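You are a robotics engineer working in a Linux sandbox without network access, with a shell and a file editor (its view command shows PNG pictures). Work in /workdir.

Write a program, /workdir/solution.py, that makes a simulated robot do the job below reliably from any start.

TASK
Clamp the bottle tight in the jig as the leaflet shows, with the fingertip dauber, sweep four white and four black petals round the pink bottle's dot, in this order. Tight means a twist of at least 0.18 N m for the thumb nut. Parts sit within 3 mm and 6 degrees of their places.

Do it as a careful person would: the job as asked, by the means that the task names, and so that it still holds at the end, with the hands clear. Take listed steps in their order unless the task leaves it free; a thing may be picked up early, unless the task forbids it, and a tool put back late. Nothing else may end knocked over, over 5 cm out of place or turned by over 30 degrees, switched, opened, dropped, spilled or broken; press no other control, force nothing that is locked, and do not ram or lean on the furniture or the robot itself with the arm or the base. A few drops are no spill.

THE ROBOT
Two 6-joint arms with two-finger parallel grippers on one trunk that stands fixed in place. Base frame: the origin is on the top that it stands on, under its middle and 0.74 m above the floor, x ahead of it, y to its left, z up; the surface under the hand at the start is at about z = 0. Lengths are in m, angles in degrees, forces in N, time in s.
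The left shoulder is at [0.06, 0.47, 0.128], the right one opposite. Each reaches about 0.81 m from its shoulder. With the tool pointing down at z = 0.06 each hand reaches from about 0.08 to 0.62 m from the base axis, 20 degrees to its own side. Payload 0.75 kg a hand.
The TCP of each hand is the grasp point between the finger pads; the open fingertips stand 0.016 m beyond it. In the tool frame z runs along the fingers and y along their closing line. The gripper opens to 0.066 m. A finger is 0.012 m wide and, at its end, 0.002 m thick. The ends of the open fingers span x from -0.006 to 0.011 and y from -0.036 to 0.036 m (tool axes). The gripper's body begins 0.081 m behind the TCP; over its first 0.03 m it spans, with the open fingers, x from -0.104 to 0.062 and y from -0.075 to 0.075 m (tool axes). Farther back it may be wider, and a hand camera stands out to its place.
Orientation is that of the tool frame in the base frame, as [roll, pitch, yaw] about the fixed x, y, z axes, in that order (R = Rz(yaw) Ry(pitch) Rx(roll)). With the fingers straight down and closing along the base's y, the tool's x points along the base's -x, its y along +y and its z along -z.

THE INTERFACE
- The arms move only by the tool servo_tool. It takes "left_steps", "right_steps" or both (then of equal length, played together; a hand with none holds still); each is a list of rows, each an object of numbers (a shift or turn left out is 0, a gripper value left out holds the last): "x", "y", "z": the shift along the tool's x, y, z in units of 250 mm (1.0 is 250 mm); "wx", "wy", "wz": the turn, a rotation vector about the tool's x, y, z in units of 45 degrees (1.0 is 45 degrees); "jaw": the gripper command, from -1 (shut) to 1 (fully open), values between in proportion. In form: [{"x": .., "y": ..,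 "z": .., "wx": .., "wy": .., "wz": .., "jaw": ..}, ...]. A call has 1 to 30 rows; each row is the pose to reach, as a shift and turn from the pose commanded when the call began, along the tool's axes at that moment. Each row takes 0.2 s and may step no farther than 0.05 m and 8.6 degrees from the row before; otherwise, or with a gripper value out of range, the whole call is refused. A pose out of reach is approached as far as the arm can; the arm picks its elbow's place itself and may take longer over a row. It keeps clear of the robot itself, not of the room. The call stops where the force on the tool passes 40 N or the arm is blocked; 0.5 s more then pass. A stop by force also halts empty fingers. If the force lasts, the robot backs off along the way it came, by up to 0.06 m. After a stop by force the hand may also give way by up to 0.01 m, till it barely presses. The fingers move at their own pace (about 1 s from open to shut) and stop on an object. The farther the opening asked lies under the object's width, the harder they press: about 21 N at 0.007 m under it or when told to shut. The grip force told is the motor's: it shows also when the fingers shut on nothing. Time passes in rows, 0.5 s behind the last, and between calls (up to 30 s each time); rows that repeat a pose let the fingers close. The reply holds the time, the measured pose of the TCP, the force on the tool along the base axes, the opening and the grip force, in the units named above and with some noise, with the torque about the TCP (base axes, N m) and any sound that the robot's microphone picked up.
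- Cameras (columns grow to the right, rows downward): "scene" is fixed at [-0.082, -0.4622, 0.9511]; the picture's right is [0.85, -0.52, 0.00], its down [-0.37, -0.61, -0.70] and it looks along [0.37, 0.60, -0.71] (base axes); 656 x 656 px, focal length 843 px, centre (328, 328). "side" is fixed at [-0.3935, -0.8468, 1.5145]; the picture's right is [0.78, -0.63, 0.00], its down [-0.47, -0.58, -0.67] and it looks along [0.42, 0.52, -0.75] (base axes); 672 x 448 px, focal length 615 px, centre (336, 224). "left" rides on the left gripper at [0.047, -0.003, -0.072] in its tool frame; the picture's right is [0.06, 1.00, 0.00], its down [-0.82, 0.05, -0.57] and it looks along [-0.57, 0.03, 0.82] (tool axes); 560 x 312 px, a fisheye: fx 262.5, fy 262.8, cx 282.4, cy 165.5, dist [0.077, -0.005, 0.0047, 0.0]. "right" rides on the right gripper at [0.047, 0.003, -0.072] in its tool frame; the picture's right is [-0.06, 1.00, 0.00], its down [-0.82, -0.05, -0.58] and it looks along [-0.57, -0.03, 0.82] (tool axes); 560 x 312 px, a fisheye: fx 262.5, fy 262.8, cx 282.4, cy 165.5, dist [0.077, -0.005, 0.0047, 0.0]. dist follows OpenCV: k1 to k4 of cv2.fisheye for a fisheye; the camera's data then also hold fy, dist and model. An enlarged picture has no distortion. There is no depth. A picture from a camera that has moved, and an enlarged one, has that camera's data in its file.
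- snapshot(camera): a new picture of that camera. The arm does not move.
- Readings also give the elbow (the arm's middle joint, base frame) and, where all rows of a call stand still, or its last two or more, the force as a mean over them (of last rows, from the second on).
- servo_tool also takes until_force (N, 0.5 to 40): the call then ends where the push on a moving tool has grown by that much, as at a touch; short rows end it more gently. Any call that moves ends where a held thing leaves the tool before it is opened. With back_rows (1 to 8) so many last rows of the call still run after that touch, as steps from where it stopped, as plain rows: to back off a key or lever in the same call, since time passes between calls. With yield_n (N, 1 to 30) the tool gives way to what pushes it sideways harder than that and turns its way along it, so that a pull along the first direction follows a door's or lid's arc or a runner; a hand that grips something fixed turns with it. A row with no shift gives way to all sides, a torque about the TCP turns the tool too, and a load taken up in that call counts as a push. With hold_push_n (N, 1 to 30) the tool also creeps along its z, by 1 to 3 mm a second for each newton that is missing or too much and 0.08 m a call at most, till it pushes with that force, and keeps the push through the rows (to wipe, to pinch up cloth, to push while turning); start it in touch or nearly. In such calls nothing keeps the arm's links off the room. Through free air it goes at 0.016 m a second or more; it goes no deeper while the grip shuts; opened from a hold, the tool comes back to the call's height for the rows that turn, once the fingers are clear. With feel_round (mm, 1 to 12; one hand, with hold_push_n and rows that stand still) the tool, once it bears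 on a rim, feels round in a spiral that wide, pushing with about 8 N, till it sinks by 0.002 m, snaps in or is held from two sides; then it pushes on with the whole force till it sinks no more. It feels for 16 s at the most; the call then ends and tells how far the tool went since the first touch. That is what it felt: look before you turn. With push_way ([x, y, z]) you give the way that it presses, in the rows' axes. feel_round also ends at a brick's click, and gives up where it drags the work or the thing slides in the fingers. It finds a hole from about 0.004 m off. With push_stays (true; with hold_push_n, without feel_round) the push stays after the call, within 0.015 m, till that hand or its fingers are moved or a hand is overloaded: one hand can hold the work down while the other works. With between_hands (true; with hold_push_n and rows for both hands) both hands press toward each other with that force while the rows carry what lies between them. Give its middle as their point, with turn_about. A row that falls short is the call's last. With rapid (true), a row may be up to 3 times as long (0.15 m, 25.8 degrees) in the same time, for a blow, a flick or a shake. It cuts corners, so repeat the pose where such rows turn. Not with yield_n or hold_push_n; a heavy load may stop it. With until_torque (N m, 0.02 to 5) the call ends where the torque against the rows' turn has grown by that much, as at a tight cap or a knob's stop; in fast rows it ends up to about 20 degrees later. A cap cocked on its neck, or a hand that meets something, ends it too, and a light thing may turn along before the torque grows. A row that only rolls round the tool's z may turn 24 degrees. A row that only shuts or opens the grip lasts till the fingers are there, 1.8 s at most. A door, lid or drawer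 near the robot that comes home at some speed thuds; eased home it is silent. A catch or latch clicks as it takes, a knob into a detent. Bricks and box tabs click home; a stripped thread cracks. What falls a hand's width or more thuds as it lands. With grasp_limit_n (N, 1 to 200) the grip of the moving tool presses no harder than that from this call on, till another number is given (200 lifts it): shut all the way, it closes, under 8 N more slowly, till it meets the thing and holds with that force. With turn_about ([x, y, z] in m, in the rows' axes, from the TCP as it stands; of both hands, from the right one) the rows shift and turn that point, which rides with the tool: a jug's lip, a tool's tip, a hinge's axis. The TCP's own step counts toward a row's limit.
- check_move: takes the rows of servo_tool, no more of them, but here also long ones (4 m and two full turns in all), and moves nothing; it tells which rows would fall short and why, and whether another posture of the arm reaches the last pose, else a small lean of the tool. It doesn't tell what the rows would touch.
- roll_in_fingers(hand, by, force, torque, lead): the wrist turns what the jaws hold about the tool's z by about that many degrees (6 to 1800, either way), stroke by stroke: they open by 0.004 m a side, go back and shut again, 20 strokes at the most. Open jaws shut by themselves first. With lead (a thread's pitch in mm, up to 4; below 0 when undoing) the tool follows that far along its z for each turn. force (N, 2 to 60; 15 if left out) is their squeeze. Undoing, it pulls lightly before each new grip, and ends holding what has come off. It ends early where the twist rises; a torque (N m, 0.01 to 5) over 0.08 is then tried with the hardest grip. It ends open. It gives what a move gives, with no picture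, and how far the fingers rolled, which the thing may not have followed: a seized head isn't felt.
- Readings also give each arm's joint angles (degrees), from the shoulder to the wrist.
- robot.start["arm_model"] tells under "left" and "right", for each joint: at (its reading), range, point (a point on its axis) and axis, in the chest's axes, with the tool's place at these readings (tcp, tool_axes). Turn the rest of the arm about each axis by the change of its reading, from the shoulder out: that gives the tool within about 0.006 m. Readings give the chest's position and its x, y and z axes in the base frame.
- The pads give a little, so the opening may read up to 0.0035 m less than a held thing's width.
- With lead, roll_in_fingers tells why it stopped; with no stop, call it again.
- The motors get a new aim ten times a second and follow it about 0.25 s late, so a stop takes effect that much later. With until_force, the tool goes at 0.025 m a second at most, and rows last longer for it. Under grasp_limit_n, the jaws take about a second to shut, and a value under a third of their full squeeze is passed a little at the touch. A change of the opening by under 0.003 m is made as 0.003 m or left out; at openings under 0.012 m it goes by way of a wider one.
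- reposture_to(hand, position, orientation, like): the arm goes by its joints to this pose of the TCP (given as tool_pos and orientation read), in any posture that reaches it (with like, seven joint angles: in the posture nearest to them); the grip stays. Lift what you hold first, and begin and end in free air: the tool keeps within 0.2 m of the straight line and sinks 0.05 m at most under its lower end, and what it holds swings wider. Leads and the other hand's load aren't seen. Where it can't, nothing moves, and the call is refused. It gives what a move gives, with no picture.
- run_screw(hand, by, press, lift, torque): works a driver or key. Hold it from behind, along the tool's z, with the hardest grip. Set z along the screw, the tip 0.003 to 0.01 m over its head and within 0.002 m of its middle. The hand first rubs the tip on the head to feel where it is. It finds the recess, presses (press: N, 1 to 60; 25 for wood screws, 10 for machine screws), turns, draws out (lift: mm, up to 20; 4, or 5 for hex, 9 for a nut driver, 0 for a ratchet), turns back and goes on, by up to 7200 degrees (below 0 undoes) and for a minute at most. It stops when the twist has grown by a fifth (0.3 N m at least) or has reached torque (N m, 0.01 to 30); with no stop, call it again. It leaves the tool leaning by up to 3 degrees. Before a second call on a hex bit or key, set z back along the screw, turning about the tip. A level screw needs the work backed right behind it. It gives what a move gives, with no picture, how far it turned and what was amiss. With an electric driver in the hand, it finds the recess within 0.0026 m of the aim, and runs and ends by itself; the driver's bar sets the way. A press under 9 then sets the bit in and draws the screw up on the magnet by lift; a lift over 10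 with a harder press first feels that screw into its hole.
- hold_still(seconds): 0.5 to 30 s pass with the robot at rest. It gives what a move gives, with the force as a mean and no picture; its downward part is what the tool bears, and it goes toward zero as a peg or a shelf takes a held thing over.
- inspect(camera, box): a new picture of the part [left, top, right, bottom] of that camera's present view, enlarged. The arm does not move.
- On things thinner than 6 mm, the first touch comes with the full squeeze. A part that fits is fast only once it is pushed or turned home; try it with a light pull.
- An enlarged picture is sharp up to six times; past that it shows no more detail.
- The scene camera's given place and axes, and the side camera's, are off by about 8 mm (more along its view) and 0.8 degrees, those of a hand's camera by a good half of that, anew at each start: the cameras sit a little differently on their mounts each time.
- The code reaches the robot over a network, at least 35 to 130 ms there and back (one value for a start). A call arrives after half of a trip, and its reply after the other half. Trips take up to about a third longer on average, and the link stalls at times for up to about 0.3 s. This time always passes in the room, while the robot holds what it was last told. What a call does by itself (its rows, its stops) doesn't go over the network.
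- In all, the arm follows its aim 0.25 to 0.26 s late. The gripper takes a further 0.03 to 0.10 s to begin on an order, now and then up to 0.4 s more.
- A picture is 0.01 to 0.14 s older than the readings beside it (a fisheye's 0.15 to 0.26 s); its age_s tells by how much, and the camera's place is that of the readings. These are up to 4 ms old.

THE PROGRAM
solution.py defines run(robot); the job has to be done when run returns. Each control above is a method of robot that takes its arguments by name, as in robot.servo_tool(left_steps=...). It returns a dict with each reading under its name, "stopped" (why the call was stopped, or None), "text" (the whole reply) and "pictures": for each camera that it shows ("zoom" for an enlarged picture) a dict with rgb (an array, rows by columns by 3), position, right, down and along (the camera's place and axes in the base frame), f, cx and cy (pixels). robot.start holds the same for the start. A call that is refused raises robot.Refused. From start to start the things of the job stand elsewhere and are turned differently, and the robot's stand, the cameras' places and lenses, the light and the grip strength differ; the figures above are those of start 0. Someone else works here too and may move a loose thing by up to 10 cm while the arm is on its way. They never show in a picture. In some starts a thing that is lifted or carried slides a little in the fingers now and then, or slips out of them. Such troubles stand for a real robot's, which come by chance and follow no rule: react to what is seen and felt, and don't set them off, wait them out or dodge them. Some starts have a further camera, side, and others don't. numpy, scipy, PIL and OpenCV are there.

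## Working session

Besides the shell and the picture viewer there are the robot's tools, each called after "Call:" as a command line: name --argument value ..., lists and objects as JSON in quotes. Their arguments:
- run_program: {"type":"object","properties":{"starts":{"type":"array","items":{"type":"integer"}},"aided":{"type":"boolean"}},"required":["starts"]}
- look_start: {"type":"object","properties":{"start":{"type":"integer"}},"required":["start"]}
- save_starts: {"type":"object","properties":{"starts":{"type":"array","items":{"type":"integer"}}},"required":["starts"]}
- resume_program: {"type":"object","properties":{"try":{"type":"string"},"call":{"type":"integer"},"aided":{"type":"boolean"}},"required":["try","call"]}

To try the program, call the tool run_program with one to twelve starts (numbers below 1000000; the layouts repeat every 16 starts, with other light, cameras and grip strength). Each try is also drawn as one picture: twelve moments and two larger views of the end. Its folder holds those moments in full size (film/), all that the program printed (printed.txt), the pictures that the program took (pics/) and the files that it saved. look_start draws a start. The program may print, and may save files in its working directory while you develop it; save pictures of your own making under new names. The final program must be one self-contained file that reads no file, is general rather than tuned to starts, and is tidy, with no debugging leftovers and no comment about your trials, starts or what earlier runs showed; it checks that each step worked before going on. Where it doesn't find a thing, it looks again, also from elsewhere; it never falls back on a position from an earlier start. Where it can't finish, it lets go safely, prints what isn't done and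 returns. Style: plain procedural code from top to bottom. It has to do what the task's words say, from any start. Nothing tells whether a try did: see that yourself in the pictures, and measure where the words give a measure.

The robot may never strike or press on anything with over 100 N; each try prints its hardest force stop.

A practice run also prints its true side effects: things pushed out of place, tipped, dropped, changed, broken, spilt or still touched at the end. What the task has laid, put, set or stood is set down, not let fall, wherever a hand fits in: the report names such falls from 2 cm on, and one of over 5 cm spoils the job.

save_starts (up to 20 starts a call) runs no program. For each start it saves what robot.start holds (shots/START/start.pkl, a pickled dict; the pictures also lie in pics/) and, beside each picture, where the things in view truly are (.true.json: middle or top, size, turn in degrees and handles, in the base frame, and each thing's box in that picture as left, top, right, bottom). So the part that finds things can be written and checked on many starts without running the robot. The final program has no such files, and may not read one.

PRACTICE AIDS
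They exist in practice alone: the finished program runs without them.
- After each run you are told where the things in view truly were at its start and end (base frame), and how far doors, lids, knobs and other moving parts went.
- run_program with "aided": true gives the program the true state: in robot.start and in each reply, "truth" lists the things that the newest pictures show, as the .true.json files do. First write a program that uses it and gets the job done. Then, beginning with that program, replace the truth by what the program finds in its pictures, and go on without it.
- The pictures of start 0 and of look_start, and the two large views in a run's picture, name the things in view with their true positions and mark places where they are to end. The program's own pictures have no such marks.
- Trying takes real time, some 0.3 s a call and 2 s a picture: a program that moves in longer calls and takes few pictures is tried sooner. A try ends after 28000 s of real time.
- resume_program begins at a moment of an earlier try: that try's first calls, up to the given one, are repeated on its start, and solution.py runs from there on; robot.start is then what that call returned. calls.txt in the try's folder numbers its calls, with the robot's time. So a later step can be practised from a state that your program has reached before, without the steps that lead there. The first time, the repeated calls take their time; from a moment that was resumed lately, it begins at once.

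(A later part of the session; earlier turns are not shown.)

```bash
cd /workdir; cat src/h_handle.py
```

```text
# ---------------------------------------------------------------- taking a part

RESTAGING = 15      # what it costs, in a grasp's plan, to set a part down once more
HOPELESS = 90       # the cost from which on a grasp is not tried
SPARE = 12          # how much wider than a part the fingers open, in millimetres


def grip_pose(x, z, pitch, tips=TIPS, across=0):
    """The tool in the frame of a part that it holds; unless it is turned across, its camera is on the part's +x side."""
    return shift(x * MM, 0, z * MM) @ turn("z", 180 + across) @ turn("y", pitch) @ DOWN @ inv(tips)


def crampedness(arm, room, things, tool, opening):
    """A cost for working at a tool pose: it grows as room runs out there, just above it and on the way in."""
    way = [angles_for(arm, T) for T in (tool, shift(z=0.025) @ tool, tool @ shift(z=-0.04))]
    if any(angles is None for angles in way):
        return np.inf
    room_left, wrist = clearance(arm, room, np.array(way), things, opening).min() / MM, abs(way[0][5])
    return 3 * max(10 - room_left, 0) + 10 * max(3 - room_left, 0) + wrist / 100 + max(wrist - 155, 0) / 2


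def yaws_of(part):
    return range(0, 360, 30) if part["kind"] is NUT else (0, 180)


def best_turn(arm, room, part, place, grip, opening):
    """The cost of putting a part in its place with this grip, and the turn of the part that keeps it lowest."""
    things = obstacles(arm, room, part)
    return min((crampedness(arm, room, things, place @ turn("z", yaw) @ grip, opening), yaw) for yaw in yaws_of(part))


def plan_grasp(arm, room, part, place):
    """Chooses how to take a part so that there is room for the hand here and, if possible, at its place.

    Turns the part's frame to suit. Returns the plan's cost, the part, the grip and the width that it closes on.
    """
    grips, things = part["kind"]["grips"], obstacles(arm, room, part)
    rolls = (0,) if part["pose"][2, 3] > 2 * MM else (0, 8, -8, 15, -15, 22, -22, 28, -28)
    choices = sorted((k * 1.5 + abs(pitch) * 0.2 + abs(roll) * 0.6, k, pitch, roll)
                     for k, pitch, roll in product(range(len(grips)), (0, 10, -10, 20, -20, 30, -30), rolls))
    best, put_costs = (HOPELESS, 0, None, 0), {}
    for cost, k, pitch, roll in choices:
        if cost > best[0]:
            break
        x, z, across, width = grips[k]
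        grip = grip_pose(x, z, pitch, across=across) @ TIPS @ turn("x", roll) @ inv(TIPS)
        if not roll and (k, pitch) not in put_costs:
            put_costs[k, pitch] = min(best_turn(arm, room, part, place, grip, width + SPARE)[0], 2 * RESTAGING)
        cost += RESTAGING if roll else put_costs[k, pitch]
        for yaw in yaws_of(part) if cost < best[0] else ():
            total = cost + crampedness(arm, room, things, part["pose"] @ turn("z", yaw) @ grip, width + SPARE)
            if total < best[0]:
                best = total, yaw, grip, width
                chosen = k, pitch, roll  # debug
    cost, yaw, grip, width = best
    debug("grasp", where(room, part["pose"])[[0, 1, 5]], "%.1f" % cost, yaw, chosen if cost < HOPELESS else None)
    part["pose"] = part["pose"] @ turn("z", yaw)
    return cost, part, grip, width


def come_to_part(arm, room, parts, place):
    """Brings the open hand over the handiest of these parts. Returns the part, the grip and the width that it closes on."""
    for _ in range(3):
        cost, part, grip, width = min((plan_grasp(arm, room, part, place) for part in parts), key=lambda plan: plan[0])
        if cost >= HOPELESS:
            raise Failed("there is no room to take the " + part["kind"]["name"])
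        set_opening(arm, width + SPARE, 4)
        travel(arm, room, part["pose"] @ grip @ shift(z=-0.06))
        view = snapshot(arm)
        if sight_part(arm, room, part, view):
            return part, grip, width
        if not sight_part(arm, room, part, view, 18, 25):
            break
    forget(room, part)
    raise Failed("the %s is not where it was" % part["kind"]["name"])


def rise_clear(arm, room):
    """Raises the hand until it, or what it holds, is clear of everything."""
    for _ in range(8):
        points = carry(hand_pose(arm), cargo_of(arm) if arm["load"] else hand_skin(round(arm["opening"])))
        if points[:, 2].min() > (0.02 if arm["load"] else 0.11) and distance_to(obstacles(arm, room), points[None])[0] > 0.006:
            return
        glide(arm, shift(z=0.02) @ hand_pose(arm), 8, rest=0)
        if arm["load"]:
            sight_load(arm, room, snapshot(arm))


def take(arm, room, parts, place):
    """Takes up the handiest of these parts, and measures how it sits in the fingers."""
    part, grip, width = come_to_part(arm, room, parts, place)
    name = part["kind"]["name"]
    settle(arm, part["pose"] @ grip @ shift(z=-0.06), (2, 1.5, 5), 1.0)
    glide(arm, part["pose"] @ grip @ shift(z=-0.012), 10)
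    if not sight_part(arm, room, part, snapshot(arm), 2, 2):
        raise Failed("the %s is not where it was" % name)
    settle(arm, part["pose"] @ grip @ shift(z=-0.012), (2, 1.5, 5), 1.0)
    glide(arm, part["pose"] @ grip, 10)
    settle(arm, part["pose"] @ grip, (1.0, 1.0, 1.5), 1.0)
    debug("settled", gap(part["pose"] @ grip, hand_pose(arm)))
    if np.linalg.norm(to_vector(inv(part["pose"] @ grip) @ hand_pose(arm))[:3]) > 5 * MM:
        raise Failed("the hand does not get to the " + name)
    arm["grip"] = inv(hand_pose(arm)) @ part["pose"]
    set_opening(arm, 0, 3)
    debug("closed", arm["opening"], arm["reply"][arm["side"] + "_grip_force"])
    if not width - 5 < arm["opening"] < width + 6:
        raise Failed("the fingers missed the " + name)
    arm["load"] = part
    sight_load(arm, room, snapshot(arm))
    glide(arm, shift(z=0.03) @ hand_pose(arm), 8)
    sight_load(arm, room, snapshot(arm))
    rise_clear(arm, room)


# ---------------------------------------------------------------- setting a part down

def off_place(arm, place):
    """How far the held part is from a place, in that place's axes."""
    return to_vector(inv(place) @ hand_pose(arm) @ arm["grip"])


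def ease_down(arm, place, mouth):
    """Lowers the held part to a place in small steps that also mend its line, until it sinks no more.

    Its slot or stud begins mouth millimetres above the place; on the rim there, the part circles a little.
    """
    lowest, idle, play_in_slot = np.inf, 0.0, spread(1.2, 1.0)
    for count in range(150):
        off = off_place(arm, place)
        if off[2] < lowest - 0.4 * MM:
            lowest, idle = off[2], 0.0
        if idle > (3 if off[2] < 2 * MM else 7) * MM:
            break
        if off[2] < (mouth - 3) * MM:
            stray = off - off.clip(-play_in_slot, play_in_slot)
            down = 2.0 * MM if np.abs(stray[:2]).max() < 0.7 * MM else 0.7 * MM
        else:
            circling = 1.0 * MM if idle > 2.5 * MM and off[2] < (mouth + 2.5) * MM else 0.0
            stray = off - circling * np.r_[np.cos(count), np.sin(count), 0, 0, 0, 0]
            down = 1.5 * MM if np.abs(off[:2]).max() < 0.5 * MM and not circling else 0.4 * MM
        idle += down
        aim = off - stray * [0.5, 0.5, 0, 0.6, 0.6, 0.6] - [0, 0, down, 0, 0, 0]
        glide(arm, place @ from_vector(aim) @ inv(arm["grip"]), rest=0)
        TRACE.append(show(off))  # debug
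    debug("eased", count, show(off))


def push_down(arm, force, rows):
    play(arm, [{}] * rows, hold_push_n=force, push_way=(-hand_pose(arm)[2, :3]).tolist())


def draw_back(arm, height):
    """Draws the fingers back along their length until their tips are above a height."""
    for _ in range(4):
        tips = hand_pose(arm) @ TIPS
        if tips[2, 3] < height:
            glide(arm, hand_pose(arm) @ shift(z=(height + 0.008 - tips[2, 3]) / tips[2, 2]), 12)


def let_go(arm, spare=SPARE + 1):
    """Opens the fingers and draws them back until they are clear of the part."""
    part, arm["load"] = arm["load"], None
    part["pose"] = hand_pose(arm) @ arm["grip"]
    set_opening(arm, arm["opening"] + spare, 3)
    draw_back(arm, carry(part["pose"], part["kind"]["skin"])[:, 2].max() + 0.02)


def free_spot(arm, room):
    """The roomiest place on the table near by where the held part can stand and be taken from straight above."""
    part, here = arm["load"], hand_pose(arm)[:3, 3]
    things, opening = obstacles(arm, room), round(arm["opening"]) + 30
    spots = np.array([pose(arm["foot"]) @ turn("z", bearing) @ shift(radius) @ turn("z", yaw) for bearing, radius, yaw
                      in product(range(-85, 10, 6), np.arange(0.22, 0.37, 0.02), range(0, 360, 45))])
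    clouds = [np.concatenate([carry(spot, part["kind"]["skin"]), carry(spot @ inv(arm["grip"]), hand_skin(opening)[::4])])
              for spot in spots]
    merits = distance_to(things + room["walls"], np.array(clouds)) - 0.03 * np.linalg.norm(spots[:, :3, 3] - here, axis=1)
    upright = grip_pose(*part["kind"]["grips"][0][:2], 0)
    return min(spots[np.argsort(-merits)[:40]], key=lambda spot: sum(
        crampedness(arm, room, things, spot @ grip, opening) for grip in (inv(arm["grip"]), upright)))


def set_aside(arm, room):
    """Stands the held part on a free spot of the table."""
    part, spot = arm["load"], free_spot(arm, room)
    debug("set aside at", where(room, spot))
    travel(arm, room, shift(z=0.03) @ spot @ inv(arm["grip"]))
    for height in (0.02, 0.006):
        sight_load(arm, room, snapshot(arm))
        settle(arm, shift(z=height) @ spot, (4, 4, 2), 1.0, point=arm["grip"])
    push_down(arm, 3, 8)
    debug("down", show(off_place(arm, spot)))
    let_go(arm)
    part["pose"] = shift(*part["pose"][:2, 3]) @ turn("z", heading(part["pose"]))


def fetch(arm, room, sort, place):
    """Takes a part of a sort with a grip that suits its place, if need be by way of a free spot.

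    Returns the part's turn at that place.
    """
    parts = loose(room, sort)
    for _ in range(3):
        if not arm["load"]:
            take(arm, room, parts, place)
        parts = [arm["load"]]
        cost, yaw = best_turn(arm, room, arm["load"], place, inv(arm["grip"]), arm["opening"] + SPARE)
        debug("fetched", cost, arm["grip"][:3, 2], arm["grip"][:3, 3] / MM)
        if cost < 2 * RESTAGING and abs(arm["grip"][1, 2]) < np.sin(7 * DEG):
            return turn("z", yaw)
        set_aside(arm, room)
    raise Failed("the hand gets no good hold of the " + sort["name"])


# ---------------------------------------------------------------- putting a part into the jig

def look_at_both(arm, room):
    """Measures the held part and the jig in one picture."""
    view = snapshot(arm)
    sight_load(arm, room, view)
    sight_jig(arm, room, view)
    keep("both", view, hand_pose(arm) @ arm["mount"], [room["jig"]], own_blockers(arm, hand_pose(arm)) + [p for p in room["parts"] if p is not arm["load"]])


def look_at_seated(arm, room, part):
    """Measures a part that the hand has let go of, if need be from higher up."""
    for mm in (2, 4, 8):
        view = snapshot(arm)
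        sight_jig(arm, room, view)
        if sight_part(arm, room, part, view, mm, mm, mm / 2):
            return
        glide(arm, shift(z=0.02) @ hand_pose(arm))
    forget(room, part)
    raise Failed("the %s is not seen in its place" % part["kind"]["name"])


def is_seated(off):
    """Whether a part that is so far off its place sits in it; the limits leave a margin for what the camera may be off."""
    return np.linalg.norm(off[:2]) < 2.5 * MM and off[2] < 3 * MM and np.linalg.norm(off[3:]) < 5 * DEG


def put_in(arm, room, place, mouth):
    """Lowers the held part into its place in the jig, whose slot or stud begins mouth millimetres higher.

    Where the part sticks, it is lifted off and lined up again.
    """
    part = arm["load"]
    travel(arm, room, shift(z=(mouth + 22) * MM) @ place @ inv(arm["grip"]))
    for _ in range(4):
        look_at_both(arm, room)
        settle(arm, shift(z=(mouth + 7) * MM) @ place, point=arm["grip"])
        look_at_both(arm, room)
        ease_down(arm, place, mouth)
        if 2 * MM < off_place(arm, place)[2] < (mouth - 3) * MM:
            push_down(arm, 6, 5)
            debug("pushed", show(off_place(arm, place)))
        look_at_both(arm, room)
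        debug("seen", show(off_place(arm, place)))
        if is_seated(off_place(arm, place)):
            let_go(arm)
            part["pose"] = place
            return
        glide(arm, shift(z=(mouth + 18) * MM - off_place(arm, place)[2]) @ hand_pose(arm), 5)
    raise Failed("the %s does not go into its place" % part["kind"]["name"])


def fit_part(arm, room, sort, seat, mouth):
    """Puts a part of a sort on its seat in the jig, unless it is there already, and sees that it sits. Returns the part."""
    place = room["jig"]["pose"] @ pose(np.array(seat) * MM)
    part = min(loose(room, sort), key=lambda part: np.linalg.norm(part["pose"][:2, 3] - place[:2, 3]))
    if not arm["load"] and np.linalg.norm(part["pose"][:2, 3] - place[:2, 3]) < 0.015:
        grip = grip_pose(*sort["grips"][0][:2], 0)
        part["pose"] = place = place @ turn("z", best_turn(arm, room, part, place, grip, arm["opening"])[1])
        travel(arm, room, place @ grip @ shift(z=-0.07))
        look_at_seated(arm, room, part)
    if arm["load"] or not is_seated(to_vector(inv(place) @ part["pose"])):
        place = place @ fetch(arm, room, sort, place)
        part = arm["load"]
        part["pose"] = place      # should it leave the fingers, it is first looked for there
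        put_in(arm, room, place, mouth)
        look_at_seated(arm, room, part)
    debug("SEATED", sort["name"], gap(place, part["pose"]))
    if not is_seated(to_vector(inv(place) @ part["pose"])):
        raise Failed("the %s does not sit right" % sort["name"])
    part["fitted"] = True
    return part


# ---------------------------------------------------------------- the bottle

CORNER = shift(8.5 * MM, 0, 15 * MM)   # the fingertips' corner, about which the pinched bottle swivels
NECK_PINCH = -28.0
AXIS = 72.5                            # the height of the bottle's axis in the jig
REBOUND = 3.5 * MM                     # how far the bottle goes back after a pull toward its neck


def laid(jig, tilt):
    """The bottle's pose when it lies on the far saddle with its neck raised by so many degrees."""
    forward_by = 0.6 * max(tilt - 7, 0)
    return (jig["pose"] @ shift(0, (forward_by - 111) * MM, (AXIS + tilt / 15) * MM) @ turn("z", -90) @ turn("y", tilt)
            @ shift(-111 * MM))


def pinched_at(arm):
    """The place (x, z) of the fingertips' corner on the held bottle, in millimetres."""
    return (inv(arm["grip"]) @ CORNER)[[0, 2], 3] / MM


def pinch_neck(arm, bottle, grip):
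    settle(arm, bottle["pose"] @ grip, (1.5, 1.0, 1.5), 1.0)
    set_opening(arm, 0, 3)
    debug("closed", arm["opening"])
    if not 36 < arm["opening"] < 56:
        raise Failed("the fingers missed the bottle's neck")
    arm["load"], arm["grip"] = bottle, inv(hand_pose(arm)) @ bottle["pose"]


def take_bottle(arm, room, bottle):
    """The body is wider than the grip: the leaning hand pinches the neck, whose end then bears on the palm."""
    grip = grip_pose(NECK_PINCH, 0, 45, CORNER)
    set_opening(arm, FULL_OPENING, 4)
    travel(arm, room, shift(z=0.08) @ bottle["pose"] @ grip)
    for rise, mm in ((0.03, 6), (0.006, 3)):
        view = snapshot(arm)
        sight_jig(arm, room, view)
        if not sight_part(arm, room, bottle, view, mm, mm / 2):
            raise Failed("the bottle is not where it was")
        glide(arm, shift(z=rise) @ bottle["pose"] @ grip, 10)
    pinch_neck(arm, bottle, grip)
    arm["grip"] = inv(grip_pose(NECK_PINCH - 1.5, 0, 58, CORNER))
    glide(arm, shift(z=0.075) @ bottle["pose"] @ shift(0.008) @ grip, 6)
    debug("lifted", arm["opening"])
    glide(arm, shift(z=0.13) @ bottle["pose"] @ shift(0.008) @ grip, 8)
    sight_load(arm, room, snapshot(arm))
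    debug("held", arm["opening"], pinched_at(arm))


def lay_bottle(arm, room):
    """Sets the bottle's base into the far saddle, then lowers its neck while the hand comes upright."""
    jig, bottle = room["jig"], arm["load"]
    bottle["pose"] = laid(jig, 0)      # should it leave the fingers, it is first looked for there
    glide(arm, shift(z=0.035) @ laid(jig, 20) @ inv(arm["grip"]), 12)
    look_at_both(arm, room)
    settle(arm, shift(z=0.012) @ laid(jig, 20), (2, 2, 3), 1.0, point=arm["grip"])
    debug("over", show(off_place(arm, laid(jig, 20))), arm["opening"], pinched_at(arm))
    pinch, pitch = pinched_at(arm), np.arcsin(arm["grip"][2, 0]) / DEG
    path = [laid(jig, 20 - 11 * s ** 1.5) @ grip_pose(*pinch, pitch + (18 - pitch) * s, CORNER) for s in np.linspace(0, 1, 20)]
    follow(arm, inv(hand_pose(arm)) @ np.array([shift(z=0.008) @ path[0], shift(z=0.004) @ path[0]] + path))
    arm["grip"] = inv(grip_pose(*pinch, 18, CORNER))
    for tilt, ahead in ((7, 0), (3.5, 1.5), (0.8, 2)):
        look_at_both(arm, room)
        debug("low", tilt, show(off_place(arm, laid(jig, 0))), arm["opening"], pinched_at(arm))
        grip = grip_pose(*pinched_at(arm), 8 + tilt, CORNER)
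        settle(arm, laid(jig, tilt) @ shift(-ahead * MM) @ grip @ CORNER, (1, 1, 2), 1.5, tries=8, point=CORNER)
        arm["grip"] = inv(grip)
    debug("down", show(off_place(arm, laid(jig, 0))), arm["opening"], arm["force"])
    push_down(arm, 3, 5)
    debug("pushed", show(off_place(arm, laid(jig, 0))), arm["opening"])
    let_go(arm, 15)
    bottle["pose"] = laid(jig, 0)


def sight_laid_bottle(arm, room, bottle):
    """Looks across the jig at the bottle, which may also lie aslant. Returns how far it is from its place."""
    place = laid(room["jig"], 0)
    travel(arm, room, aimed(arm, carry(place, [-0.1, 0, 0]), 0.2, heading(room["jig"]["pose"]) + 180, 10))
    view = snapshot(arm)
    sight_jig(arm, room, view)
    bottle["pose"] = place
    if not (sight_part(arm, room, bottle, view, 5, 0.5, 0.3, 0.7) or sight_part(arm, room, bottle, view, 12, 4, 6, 12)):
        forget(room, bottle)
        raise Failed("the bottle is not seen in the jig")
    return to_vector(inv(place) @ bottle["pose"])


def centre_bottle(arm, room, bottle):
    """Slides the bottle along its saddles until it lies midway between the end stops."""
    place, grip, beyond = laid(room["jig"], 0), grip_pose(-50, 0, -8, CORNER), {True: REBOUND, False: 0.0}
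    pulled = None
    for _ in range(6):
        off = sight_laid_bottle(arm, room, bottle)
        debug("bottle off", show(off), beyond);truth(arm["robot"], "pink")
        if abs(off[0]) < 1.6 * MM and is_seated(off):
            return
        if pulled is not None:
            beyond[pulled] = np.clip(beyond[pulled] + 0.7 * (off[0] if pulled else -off[0]), -MM, 6 * MM)
        pulled = bool(off[0] > 0)
        set_opening(arm, 58, 2)
        travel(arm, room, bottle["pose"] @ grip @ shift(z=-0.055))
        sight_jig(arm, room, snapshot(arm))
        glide(arm, bottle["pose"] @ grip, 8)
        pinch_neck(arm, bottle, grip)
        goal = place @ shift(-beyond[True] if pulled else beyond[False]) @ inv(arm["grip"]) @ CORNER
        held = hand_pose(arm) @ CORNER
        settle(arm, pose(np.r_[goal[:2, 3], held[2, 3]], held[:3, :3]), (0.7, 2, 3), 3, tries=8, point=CORNER)
        if held[2, 3] - goal[2, 3] > 3 * MM:
            push_down(arm, 3, 12)
        debug("slid", show(off_place(arm, place)), arm["force"])
        let_go(arm, 15)
    raise Failed("the bottle does not lie midway between the end stops")


def fit_bottle(arm, room):
    """Lays the bottle into the saddles and the neck rest, unless it lies there already, and centres it."""
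    bottle = loose(room, BOTTLE)[0]
    if not arm["load"] and not covers(room["jig"], bottle["pose"][:3, 3], 0):
        take_bottle(arm, room, bottle)
    if arm["load"]:
        lay_bottle(arm, room)
    centre_bottle(arm, room, bottle)
    bottle["fitted"] = True
```

```bash
cd /workdir; cat src/i_nuts.py src/j_paint.py
```

```text
# ---------------------------------------------------------------- the thumb nuts

WRIST_END = 160.0      # degrees either way; the last joint's angle falls as the tool turns clockwise
NUT_SEAT = 106.0
TIGHT, FIRM = 0.25, 0.32      # twists as read, in N m: the wrist's own friction adds about 0.05 to the nut's


def roll(arm, degrees, **options):
    """Turns the tool about its own axis, clockwise as seen from behind."""
    count = int(abs(degrees) / 23) + 1
    return play(arm, [{"wz": float(degrees * k / count / 45)} for k in range(1, count + 1)], **options)


def twist(arm):
    return -arm["read"][:3, 2] @ arm["reply"][arm["side"] + "_moment"]


def over_nut(arm, nut, off_axis=0.0):
    """The upright tool, turned as it is now, with its fingertips beside a nut's rim."""
    turned_nut = pose(nut["pose"][:3, 3]) @ turn("z", heading(hand_pose(arm)))
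    return turned_nut @ grip_pose(3.9 - off_axis, 5.5, 0)


def regrip(arm, room, nut, wrist, off_axis=0.0):
    """Opens the fingers round a nut on its stud, turns the wrist back to this angle and takes hold again."""
    set_opening(arm, 42, 2)
    settle(arm, over_nut(arm, nut), (2, 2, 2), 1.5)
    roll(arm, arm["angles"][5] - wrist)
    height = nut["pose"][2, 3]
    if not sight_part(arm, room, nut, snapshot(arm), 2, 0):
        raise Failed("the thumb nut is not seen on its stud")
    nut["pose"][2, 3] = (2 * height + nut["pose"][2, 3]) / 3
    settle(arm, over_nut(arm, nut, off_axis), (1, 1, 1.2), 1.0)
    set_opening(arm, 0, 2)
    if not 23 < arm["opening"] < 31:
        raise Failed("the fingers missed the thumb nut")


def come_to_nut(arm, room, nut):
    set_opening(arm, 42, 2)
    tool = min((nut["pose"] @ turn("z", yaw) @ grip_pose(3.9, 5.5, 0) for yaw in yaws_of(nut)),
               key=lambda T: crampedness(arm, room, obstacles(arm, room, nut), T, 42))
    travel(arm, room, shift(z=0.04) @ tool)
    view = snapshot(arm)
    sight_jig(arm, room, view)
    if not sight_part(arm, room, nut, view, 2, 0):
        raise Failed("the thumb nut is not seen on its stud")
    settle(arm, shift(z=0.02) @ over_nut(arm, nut), (1.5, 1.5, 4), 1.0)
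    glide(arm, over_nut(arm, nut), 8)


def run_down(arm, room, nut):
    """Turns a nut down its stud, stroke by stroke, until it bears on the clamp bar."""
    for _ in range(14):
        regrip(arm, room, nut, WRIST_END)
        stopped = roll(arm, arm["angles"][5] + WRIST_END, hold_push_n=3, until_torque=0.08)["stopped"]
        lower = nut["pose"][2, 3] - 1.25 * MM * (WRIST_END - arm["angles"][5]) / 360
        nut["pose"][2, 3] = max(lower, (NUT_SEAT - 0.5) * MM)
        debug("stroke to", arm["angles"][5], stopped, lower / MM, arm["reply"]["t"]);truth(arm["robot"], "nut")
        if stopped and lower < (NUT_SEAT + 3) * MM:
            return
    raise Failed("a thumb nut does not run down its stud")


def tighten(arm, room, nut):
    """Turns a nut on in small steps until the twist is firm, or is tight and the fingers give."""
    for attempt in range(4):
        regrip(arm, room, nut, float(np.clip(arm["angles"][5], -90, WRIST_END)), 2.5)
        twists = [0.0]
        while len(twists) < 12 and np.mean(twists[-2:]) < FIRM:
            roll(arm, 3 if twists[-1] > 0.12 else 5)
            twists.append(twist(arm))
        debug("twists", np.array(twists));truth(arm["robot"], "nut")
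        if np.convolve(twists, [0.5, 0.5]).max() >= (TIGHT if attempt else FIRM):
            return
    raise Failed("a thumb nut does not get tight")


def fasten(arm, room, nut):
    """Runs a nut down its stud, unless it is down already, and tightens it."""
    come_to_nut(arm, room, nut)
    if not nut.get("down"):
        run_down(arm, room, nut)
        nut["down"] = True
    tighten(arm, room, nut)
    set_opening(arm, 42, 2)
    draw_back(arm, (STUD_TOP + 25) * MM)

# ---------------------------------------------------------------- the dauber

DAUBER_GRIP = grip_pose(0, 38, -28)
DAUBER_SEAT = (0, 0, 4 * MM)    # where its tip stands in the block


def facing(arm, point):
    """The upright dauber's pose with its tip at a point, turned so that the hand leans toward the arm's foot."""
    return pose(point) @ turn("z", np.arctan2(*(arm["foot"] - point)[1::-1]) / DEG)


def take_dauber(arm, room):
    """Draws the dauber out of its block, which is found under it."""
    dauber = loose(room, HANDLE)[0]
    holder = {**placed(HOLDER["shape"], shift(*dauber["pose"][:2, 3])), "kind": HOLDER}
    set_opening(arm, 34, 4)
    travel(arm, room, facing(arm, dauber["pose"][:3, 3]) @ shift(0.04, 0, 0.03) @ DAUBER_GRIP)
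    for way, mm, degrees in (((0.015, 0, 0.005), 6, 25), ((0, 0, 0), 2, 2)):
        view = snapshot(arm)
        if not sight_part(arm, room, holder, view, mm, degrees):
            raise Failed("the dauber's block is not where it was")
        dauber["pose"] = upright = facing(arm, carry(holder["pose"], DAUBER_SEAT))
        if not sight_part(arm, room, dauber, view, 1, 0, 3):
            raise Failed("the dauber is not seen in its block")
        dauber["pose"] = upright
        glide(arm, facing(arm, dauber["pose"][:3, 3]) @ shift(*way) @ DAUBER_GRIP, 10)
    settle(arm, facing(arm, dauber["pose"][:3, 3]) @ DAUBER_GRIP, (1, 1, 1.5), 1.0)
    arm["grip"] = inv(hand_pose(arm)) @ dauber["pose"]
    set_opening(arm, 0, 3)
    debug("closed", arm["opening"])
    if not 11 < arm["opening"] < 20:
        raise Failed("the fingers missed the dauber")
    room["parts"] = [part for part in room["parts"] if part["kind"] is not HOLDER] + [holder]
    dauber.update(kind=DAUBER, shape=DAUBER["shape"])
    arm["load"] = dauber
    glide(arm, shift(z=0.05) @ hand_pose(arm), 6)
    sight_load(arm, room, snapshot(arm))


def put_dauber_back(arm, room):
    """Stands the dauber in its block, without pushing: the fit is close and the block is light."""
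    if not arm["load"]:
        take_dauber(arm, room)
    dauber, holder = arm["load"], loose(room, HOLDER)[0]
    travel(arm, room, shift(z=0.055) @ facing(arm, carry(holder["pose"], DAUBER_SEAT)) @ inv(arm["grip"]))
    for _ in range(4):
        for height, mm in ((42, 6), (36, 2)):
            view = snapshot(arm)
            sight_load(arm, room, view)
            if not sight_part(arm, room, holder, view, mm, mm):
                raise Failed("the dauber's block is not where it was")
            place = facing(arm, carry(holder["pose"], DAUBER_SEAT))
            settle(arm, shift(z=height * MM) @ place, (0.8, 0.8, 2), 0.7, point=arm["grip"])
        ease_down(arm, place, 18)
        if off_place(arm, place)[2] < 6 * MM:
            break
        glide(arm, shift(z=0.045 - off_place(arm, place)[2]) @ hand_pose(arm), 6)
    else:
        raise Failed("the dauber does not go into its block")
    let_go(arm, 19)
    dauber.update(kind=HANDLE, shape=HANDLE["shape"], pose=place)
    look_at_seated(arm, room, dauber)
    if np.linalg.norm(dauber["pose"][:3, 3] - place[:3, 3]) > 7 * MM:
        raise Failed("the dauber does not stand in its block")


# ---------------------------------------------------------------- painting

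BALL = shift(z=6 * MM)         # the middle of the dauber's round tip
BODY = 35.8 * MM               # the bottle's radius
PRESS = 2.0 * MM               # how far the tip's command lies under what it touches, for a good newton
FRICTION = 0.7
GIVE = np.array([[0.4, 0, -0.25], [0, 2.85, 0], [-0.25, 0, 1]])    # the arm's relative give: inward, sideways, upward


def ball(arm):
    return (hand_pose(arm) @ arm["grip"] @ BALL)[:3, 3]


def round_dot(dot, along, across, above=0.0):
    """Points over the bottle's side, from their distances along its surface from the dot."""
    angle = np.asarray(across) / BODY
    return carry(dot, np.stack([along + 0 * angle, (BODY + above) * np.sin(angle), (BODY + above) * np.cos(angle) - BODY], -1))


def creep(arm, point, elbow=0.4):
    """Sends the tip's command to a point and tilts the hand so that the elbow opens by at least so many degrees.

    The joints then keep sliding the same way and their friction stays the same, so that the
    command's lead over the tip tells how hard it presses. Returns that lead.
    """
    aim, held = arm["aim"], inv(arm["grip"] @ BALL)
    inward = unit((arm["foot"] - aim[:3, 3]) * [1, 1, 0])
    tilted = Rotation.from_rotvec(np.outer([0, 1], np.cross(inward, [0, 0, DEG]))).as_matrix() @ aim[:3, :3]
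    angles = [angles_for(arm, T @ held) for T in (aim, pose(point, tilted[0]), pose(point, tilted[1]))]
    if any(each is None for each in angles):
        raise Failed("the dauber's way is out of reach")
    before, level, leaning = angles
    tilt = max((before[2] - elbow - level[2]) / (leaning[2] - level[2]), 0.2)
    tools = forward(arm, np.array([before, level + tilt * (leaning - level)]))[0]
    play(arm, [row(to_vector(inv(tools[0]) @ tools[1]))])
    arm["aim"] = true_pose(arm, level + tilt * (leaning - level)) @ inv(held)
    return arm["aim"][:3, 3] - ball(arm)


def touch_down(arm, point, doubt):
    """Sets the tip's middle lightly down on a point whose height is known within doubt.

    Returns the lead that the command has in free air.
    """
    above = facing(arm, point) @ shift(0.008, 0, doubt + 0.013) @ turn("y", 9)
    settle(arm, above, (3, 3, 2), 1.5, point=arm["grip"] @ BALL)
    arm["aim"] = hand_pose(arm) @ arm["grip"] @ BALL
    leads = [creep(arm, arm["aim"][:3, 3] - 0.004 * above[:3, 0], 2.0) for _ in range(2)][1:]
    for height in (6, 4, 2, 0):
        lead = np.r_[np.mean(leads[-2:], 0)[:2], np.mean(leads, 0)[2]]
        leads.append(creep(arm, point + lead + [0, 0, doubt + height * MM]))
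    debug("leads", np.array(leads)[:, 2] / MM)
    lead = np.mean(leads[-4:], 0)
    while ball(arm)[2] > point[2] - doubt - 2 * MM:
        height = ball(arm)[2]
        creep(arm, np.r_[point[:2], height - PRESS] + lead)
        debug("   down", (ball(arm) - point) / MM, (arm["aim"][:3, 3] - ball(arm) - lead) / MM)
        if height - ball(arm)[2] < 0.8 * MM:
            return lead
    raise Failed("the dauber's tip meets nothing")


def sweep(arm, dot, radius, start, end):
    """Sweeps one petal, an arc round the dot. The arm is soft sideways: its command must run ahead by what it gives."""
    def arc(angle):
        place = radius * np.cos(angle * DEG), radius * np.sin(angle * DEG)
        point = round_dot(dot, *place, 6 * MM)
        return point, unit(point - round_dot(dot, *place))

    point, normal = arc(start)
    lead, axes = touch_down(arm, point, 3 * MM), facing(arm, point)[:3, :3]
    sunk = min((ball(arm) - point) @ normal / normal[2], 1 * MM)
    stride, angle, extra = np.sign(end - start) * 2.2 * MM / radius / DEG, start, np.zeros(3)
    for _ in range(40):
        if (end - angle) / stride < 0.3:
            glide(arm, shift(z=0.03) @ hand_pose(arm), 15)
            return
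        point, normal = arc(angle + stride)
        way = arc(angle + 1.4 * stride)[0] - ball(arm)
        way = unit(way - (way @ normal) * normal)
        push = FRICTION * way - normal
        ahead = axes @ (GIVE @ axes.T @ (PRESS * push / -push[2]) + [0, 0.8 * MM * way @ axes[:, 1], 0])
        now = creep(arm, point + lead + ahead + extra + [0, 0, sunk])
        miss = point - ball(arm)
        height = -miss @ normal / normal[2]
        sunk = min(sunk, (sunk + height) / 2) if height < sunk else sunk - 0.3 * max(height - sunk - 0.5 * MM, 0)
        extra += 0.4 * (miss + [0, 0, height]) * [1, 1, 0]
        local = carry(inv(dot), ball(arm))
        across = BODY * np.arctan2(local[1], local[2] + BODY)
        angle += wrap(np.arctan2(across, local[0]) / DEG - angle)
        debug("  r %.1f a %.0f h %.1f" % (np.hypot(local[0], across) / MM, angle, height / MM), "extra", extra @ axes / MM, "lead", (now - lead) @ axes / MM)
    raise Failed("the dauber does not get along its petal")


def look_past_dauber(arm, room, point, aside=0.04):
    """A view of a point from beside it, with the dauber upright and measured afresh."""
    travel(arm, room, facing(arm, point) @ shift(0.04, aside, 0.05) @ inv(arm["grip"]))
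    view = snapshot(arm)
    for _ in range(2):
        sight_load(arm, room, view)
    sight_jig(arm, room, view)
    return with_tones(arm, view)


def tip_paint(arm, view):
    """The paint that shows on the dauber's tip, or None."""
    spots = np.array(list(product((2.5, 4), (-2, 0, 2), (2, 3)))) * MM
    light, _, yellow = np.median(sample(view["tones"], project(view, carry(inv(arm["mount"]) @ arm["grip"], spots))), 0)
    debug("tip", light, yellow)
    return "black" if light < -0.52 else "white" if yellow < -0.1 else None


def sight_paints(arm, room):
    """Finds the blobs on the palette afresh: from either side of it, else from high above."""
    middle = (room["paints"]["white"] + room["paints"]["black"]) / 2
    for aside in (0.065, -0.065, None):
        views = [look_past_dauber(arm, room, middle + [0, 0, 0.01], aside)] if aside else look_round(arm, room, FAR_FAN)
        record("pal", arm, views[0], grip=arm["grip"])
        paints = find_paints(views, middle, 0.13)
        if paints:
            room["paints"] = paints
            return
    raise Failed("the palette is not found")


def dip(arm, room, paint):
    """Loads the dauber's tip from a blob on the palette."""
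    sight_paints(arm, room)
    point = room["paints"][paint] + [0, 0, 8 * MM]
    travel(arm, room, facing(arm, point) @ shift(0.008, 0, 0.03) @ inv(arm["grip"]))
    lead = touch_down(arm, point, 5 * MM)
    creep(arm, np.r_[point[:2], ball(arm)[2] - 1.7 * PRESS] + lead)
    debug("dip", (ball(arm) - point) / MM)
    glide(arm, shift(z=0.04) @ hand_pose(arm), 15)


def unrolled(view, dot, reach):
    """The bottle's side round a dot, in cells of half a millimetre: distances along and across, tones and what is shown."""
    along, across = np.meshgrid(*[np.arange(-half, half, 0.5 * MM) for half in reach])
    return (along, across, *shown_at(view, view["tones"], round_dot(dot, along, across)))


def sight_dot(view, dot, reach):
    """The dot's frame, from the darkest spot on the bottle within reach (along, across) of a guess; None if there is none."""
    along, across, tones, shown = unrolled(view, dot, np.array(reach) + 0.012)
    light = tones[..., 0]
    dark = (cv2.GaussianBlur(light, (0, 0), 14) - cv2.GaussianBlur(light, (0, 0), 4)) * (cv2.erode(np.uint8(shown), np.ones((25, 25))) > 0)
    dark *= (np.abs(along) < reach[0]) & (np.abs(across) < reach[1])
    spot = np.array([along.flat[dark.argmax()], across.flat[dark.argmax()]])
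    if dark.max() < 0.1:
        return None
    for _ in range(3):
        near = np.hypot(along - spot[0], across - spot[1]) < 9 * MM
        weight = (np.percentile(light[near], 80) - 0.1 - light).clip(0) * near
        spot = np.array([(weight * along).sum(), (weight * across).sum()]) / weight.sum()
    debug("dot by", spot / MM, "darkness", dark.max())
    return dot @ shift(spot[0], 0, -BODY) @ turn("x", -spot[1] / BODY / DEG) @ shift(z=BODY)


def find_dot(arm, room):
    """Finds the dot on the bottle's upper side, from either side of it."""
    guess = room["jig"]["pose"] @ shift(0, -0.055, AXIS * MM + BODY) @ turn("z", 90)
    for aside in (0.04, -0.04):
        room["dot"] = sight_dot(look_past_dauber(arm, room, guess[:3, 3], aside), guess, (0.03, 0.022))
        if room["dot"] is not None:
            debug("DOT", where(room, room["dot"]))
            return
    raise Failed("the bottle's dot is not found")


def paint_petal(arm, room, paint, radius, start, end):
    """Dips the dauber and sweeps a petal, and sees that the tip has taken the paint and that the petal shows."""
    if not arm["load"]:
        take_dauber(arm, room)
    if room["dot"] is None:
        find_dot(arm, room)
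    dip(arm, room, paint)
    dot = room["dot"]
    before = look_past_dauber(arm, room, dot[:3, 3])
    record("w", arm, before, dot=dot, grip=arm["grip"])
    if tip_paint(arm, before) != paint:
        raise Failed("the dauber has not taken the %s paint" % paint)
    seen = sight_dot(before, dot, (0.006, 0.006)) if paint == "white" else None
    if seen is not None and np.linalg.norm(seen[:3, 3] - dot[:3, 3]) > 2.5 * MM:
        dot = room["dot"] = seen
    glide(arm, facing(arm, dot[:3, 3]) @ shift(0.02, 0, 0.03) @ inv(arm["grip"]))
    sweep(arm, dot, radius * MM, start, end)
    after = look_past_dauber(arm, room, dot[:3, 3])
    record("w", arm, after, dot=dot, grip=arm["grip"])
    angles = np.linspace(start, end, 9)[3:6] * DEG
    middle = round_dot(dot, radius * MM * np.cos(angles), radius * MM * np.sin(angles))[None]
    light, red, _ = (shown_at(after, after["tones"], middle)[0] - shown_at(before, before["tones"], middle)[0]).mean((0, 1))
    debug("petal change", light, red)
    if red > -0.025 if paint == "white" else light > -0.04:
        raise Failed("a %s petal does not show on the bottle" % paint)
```

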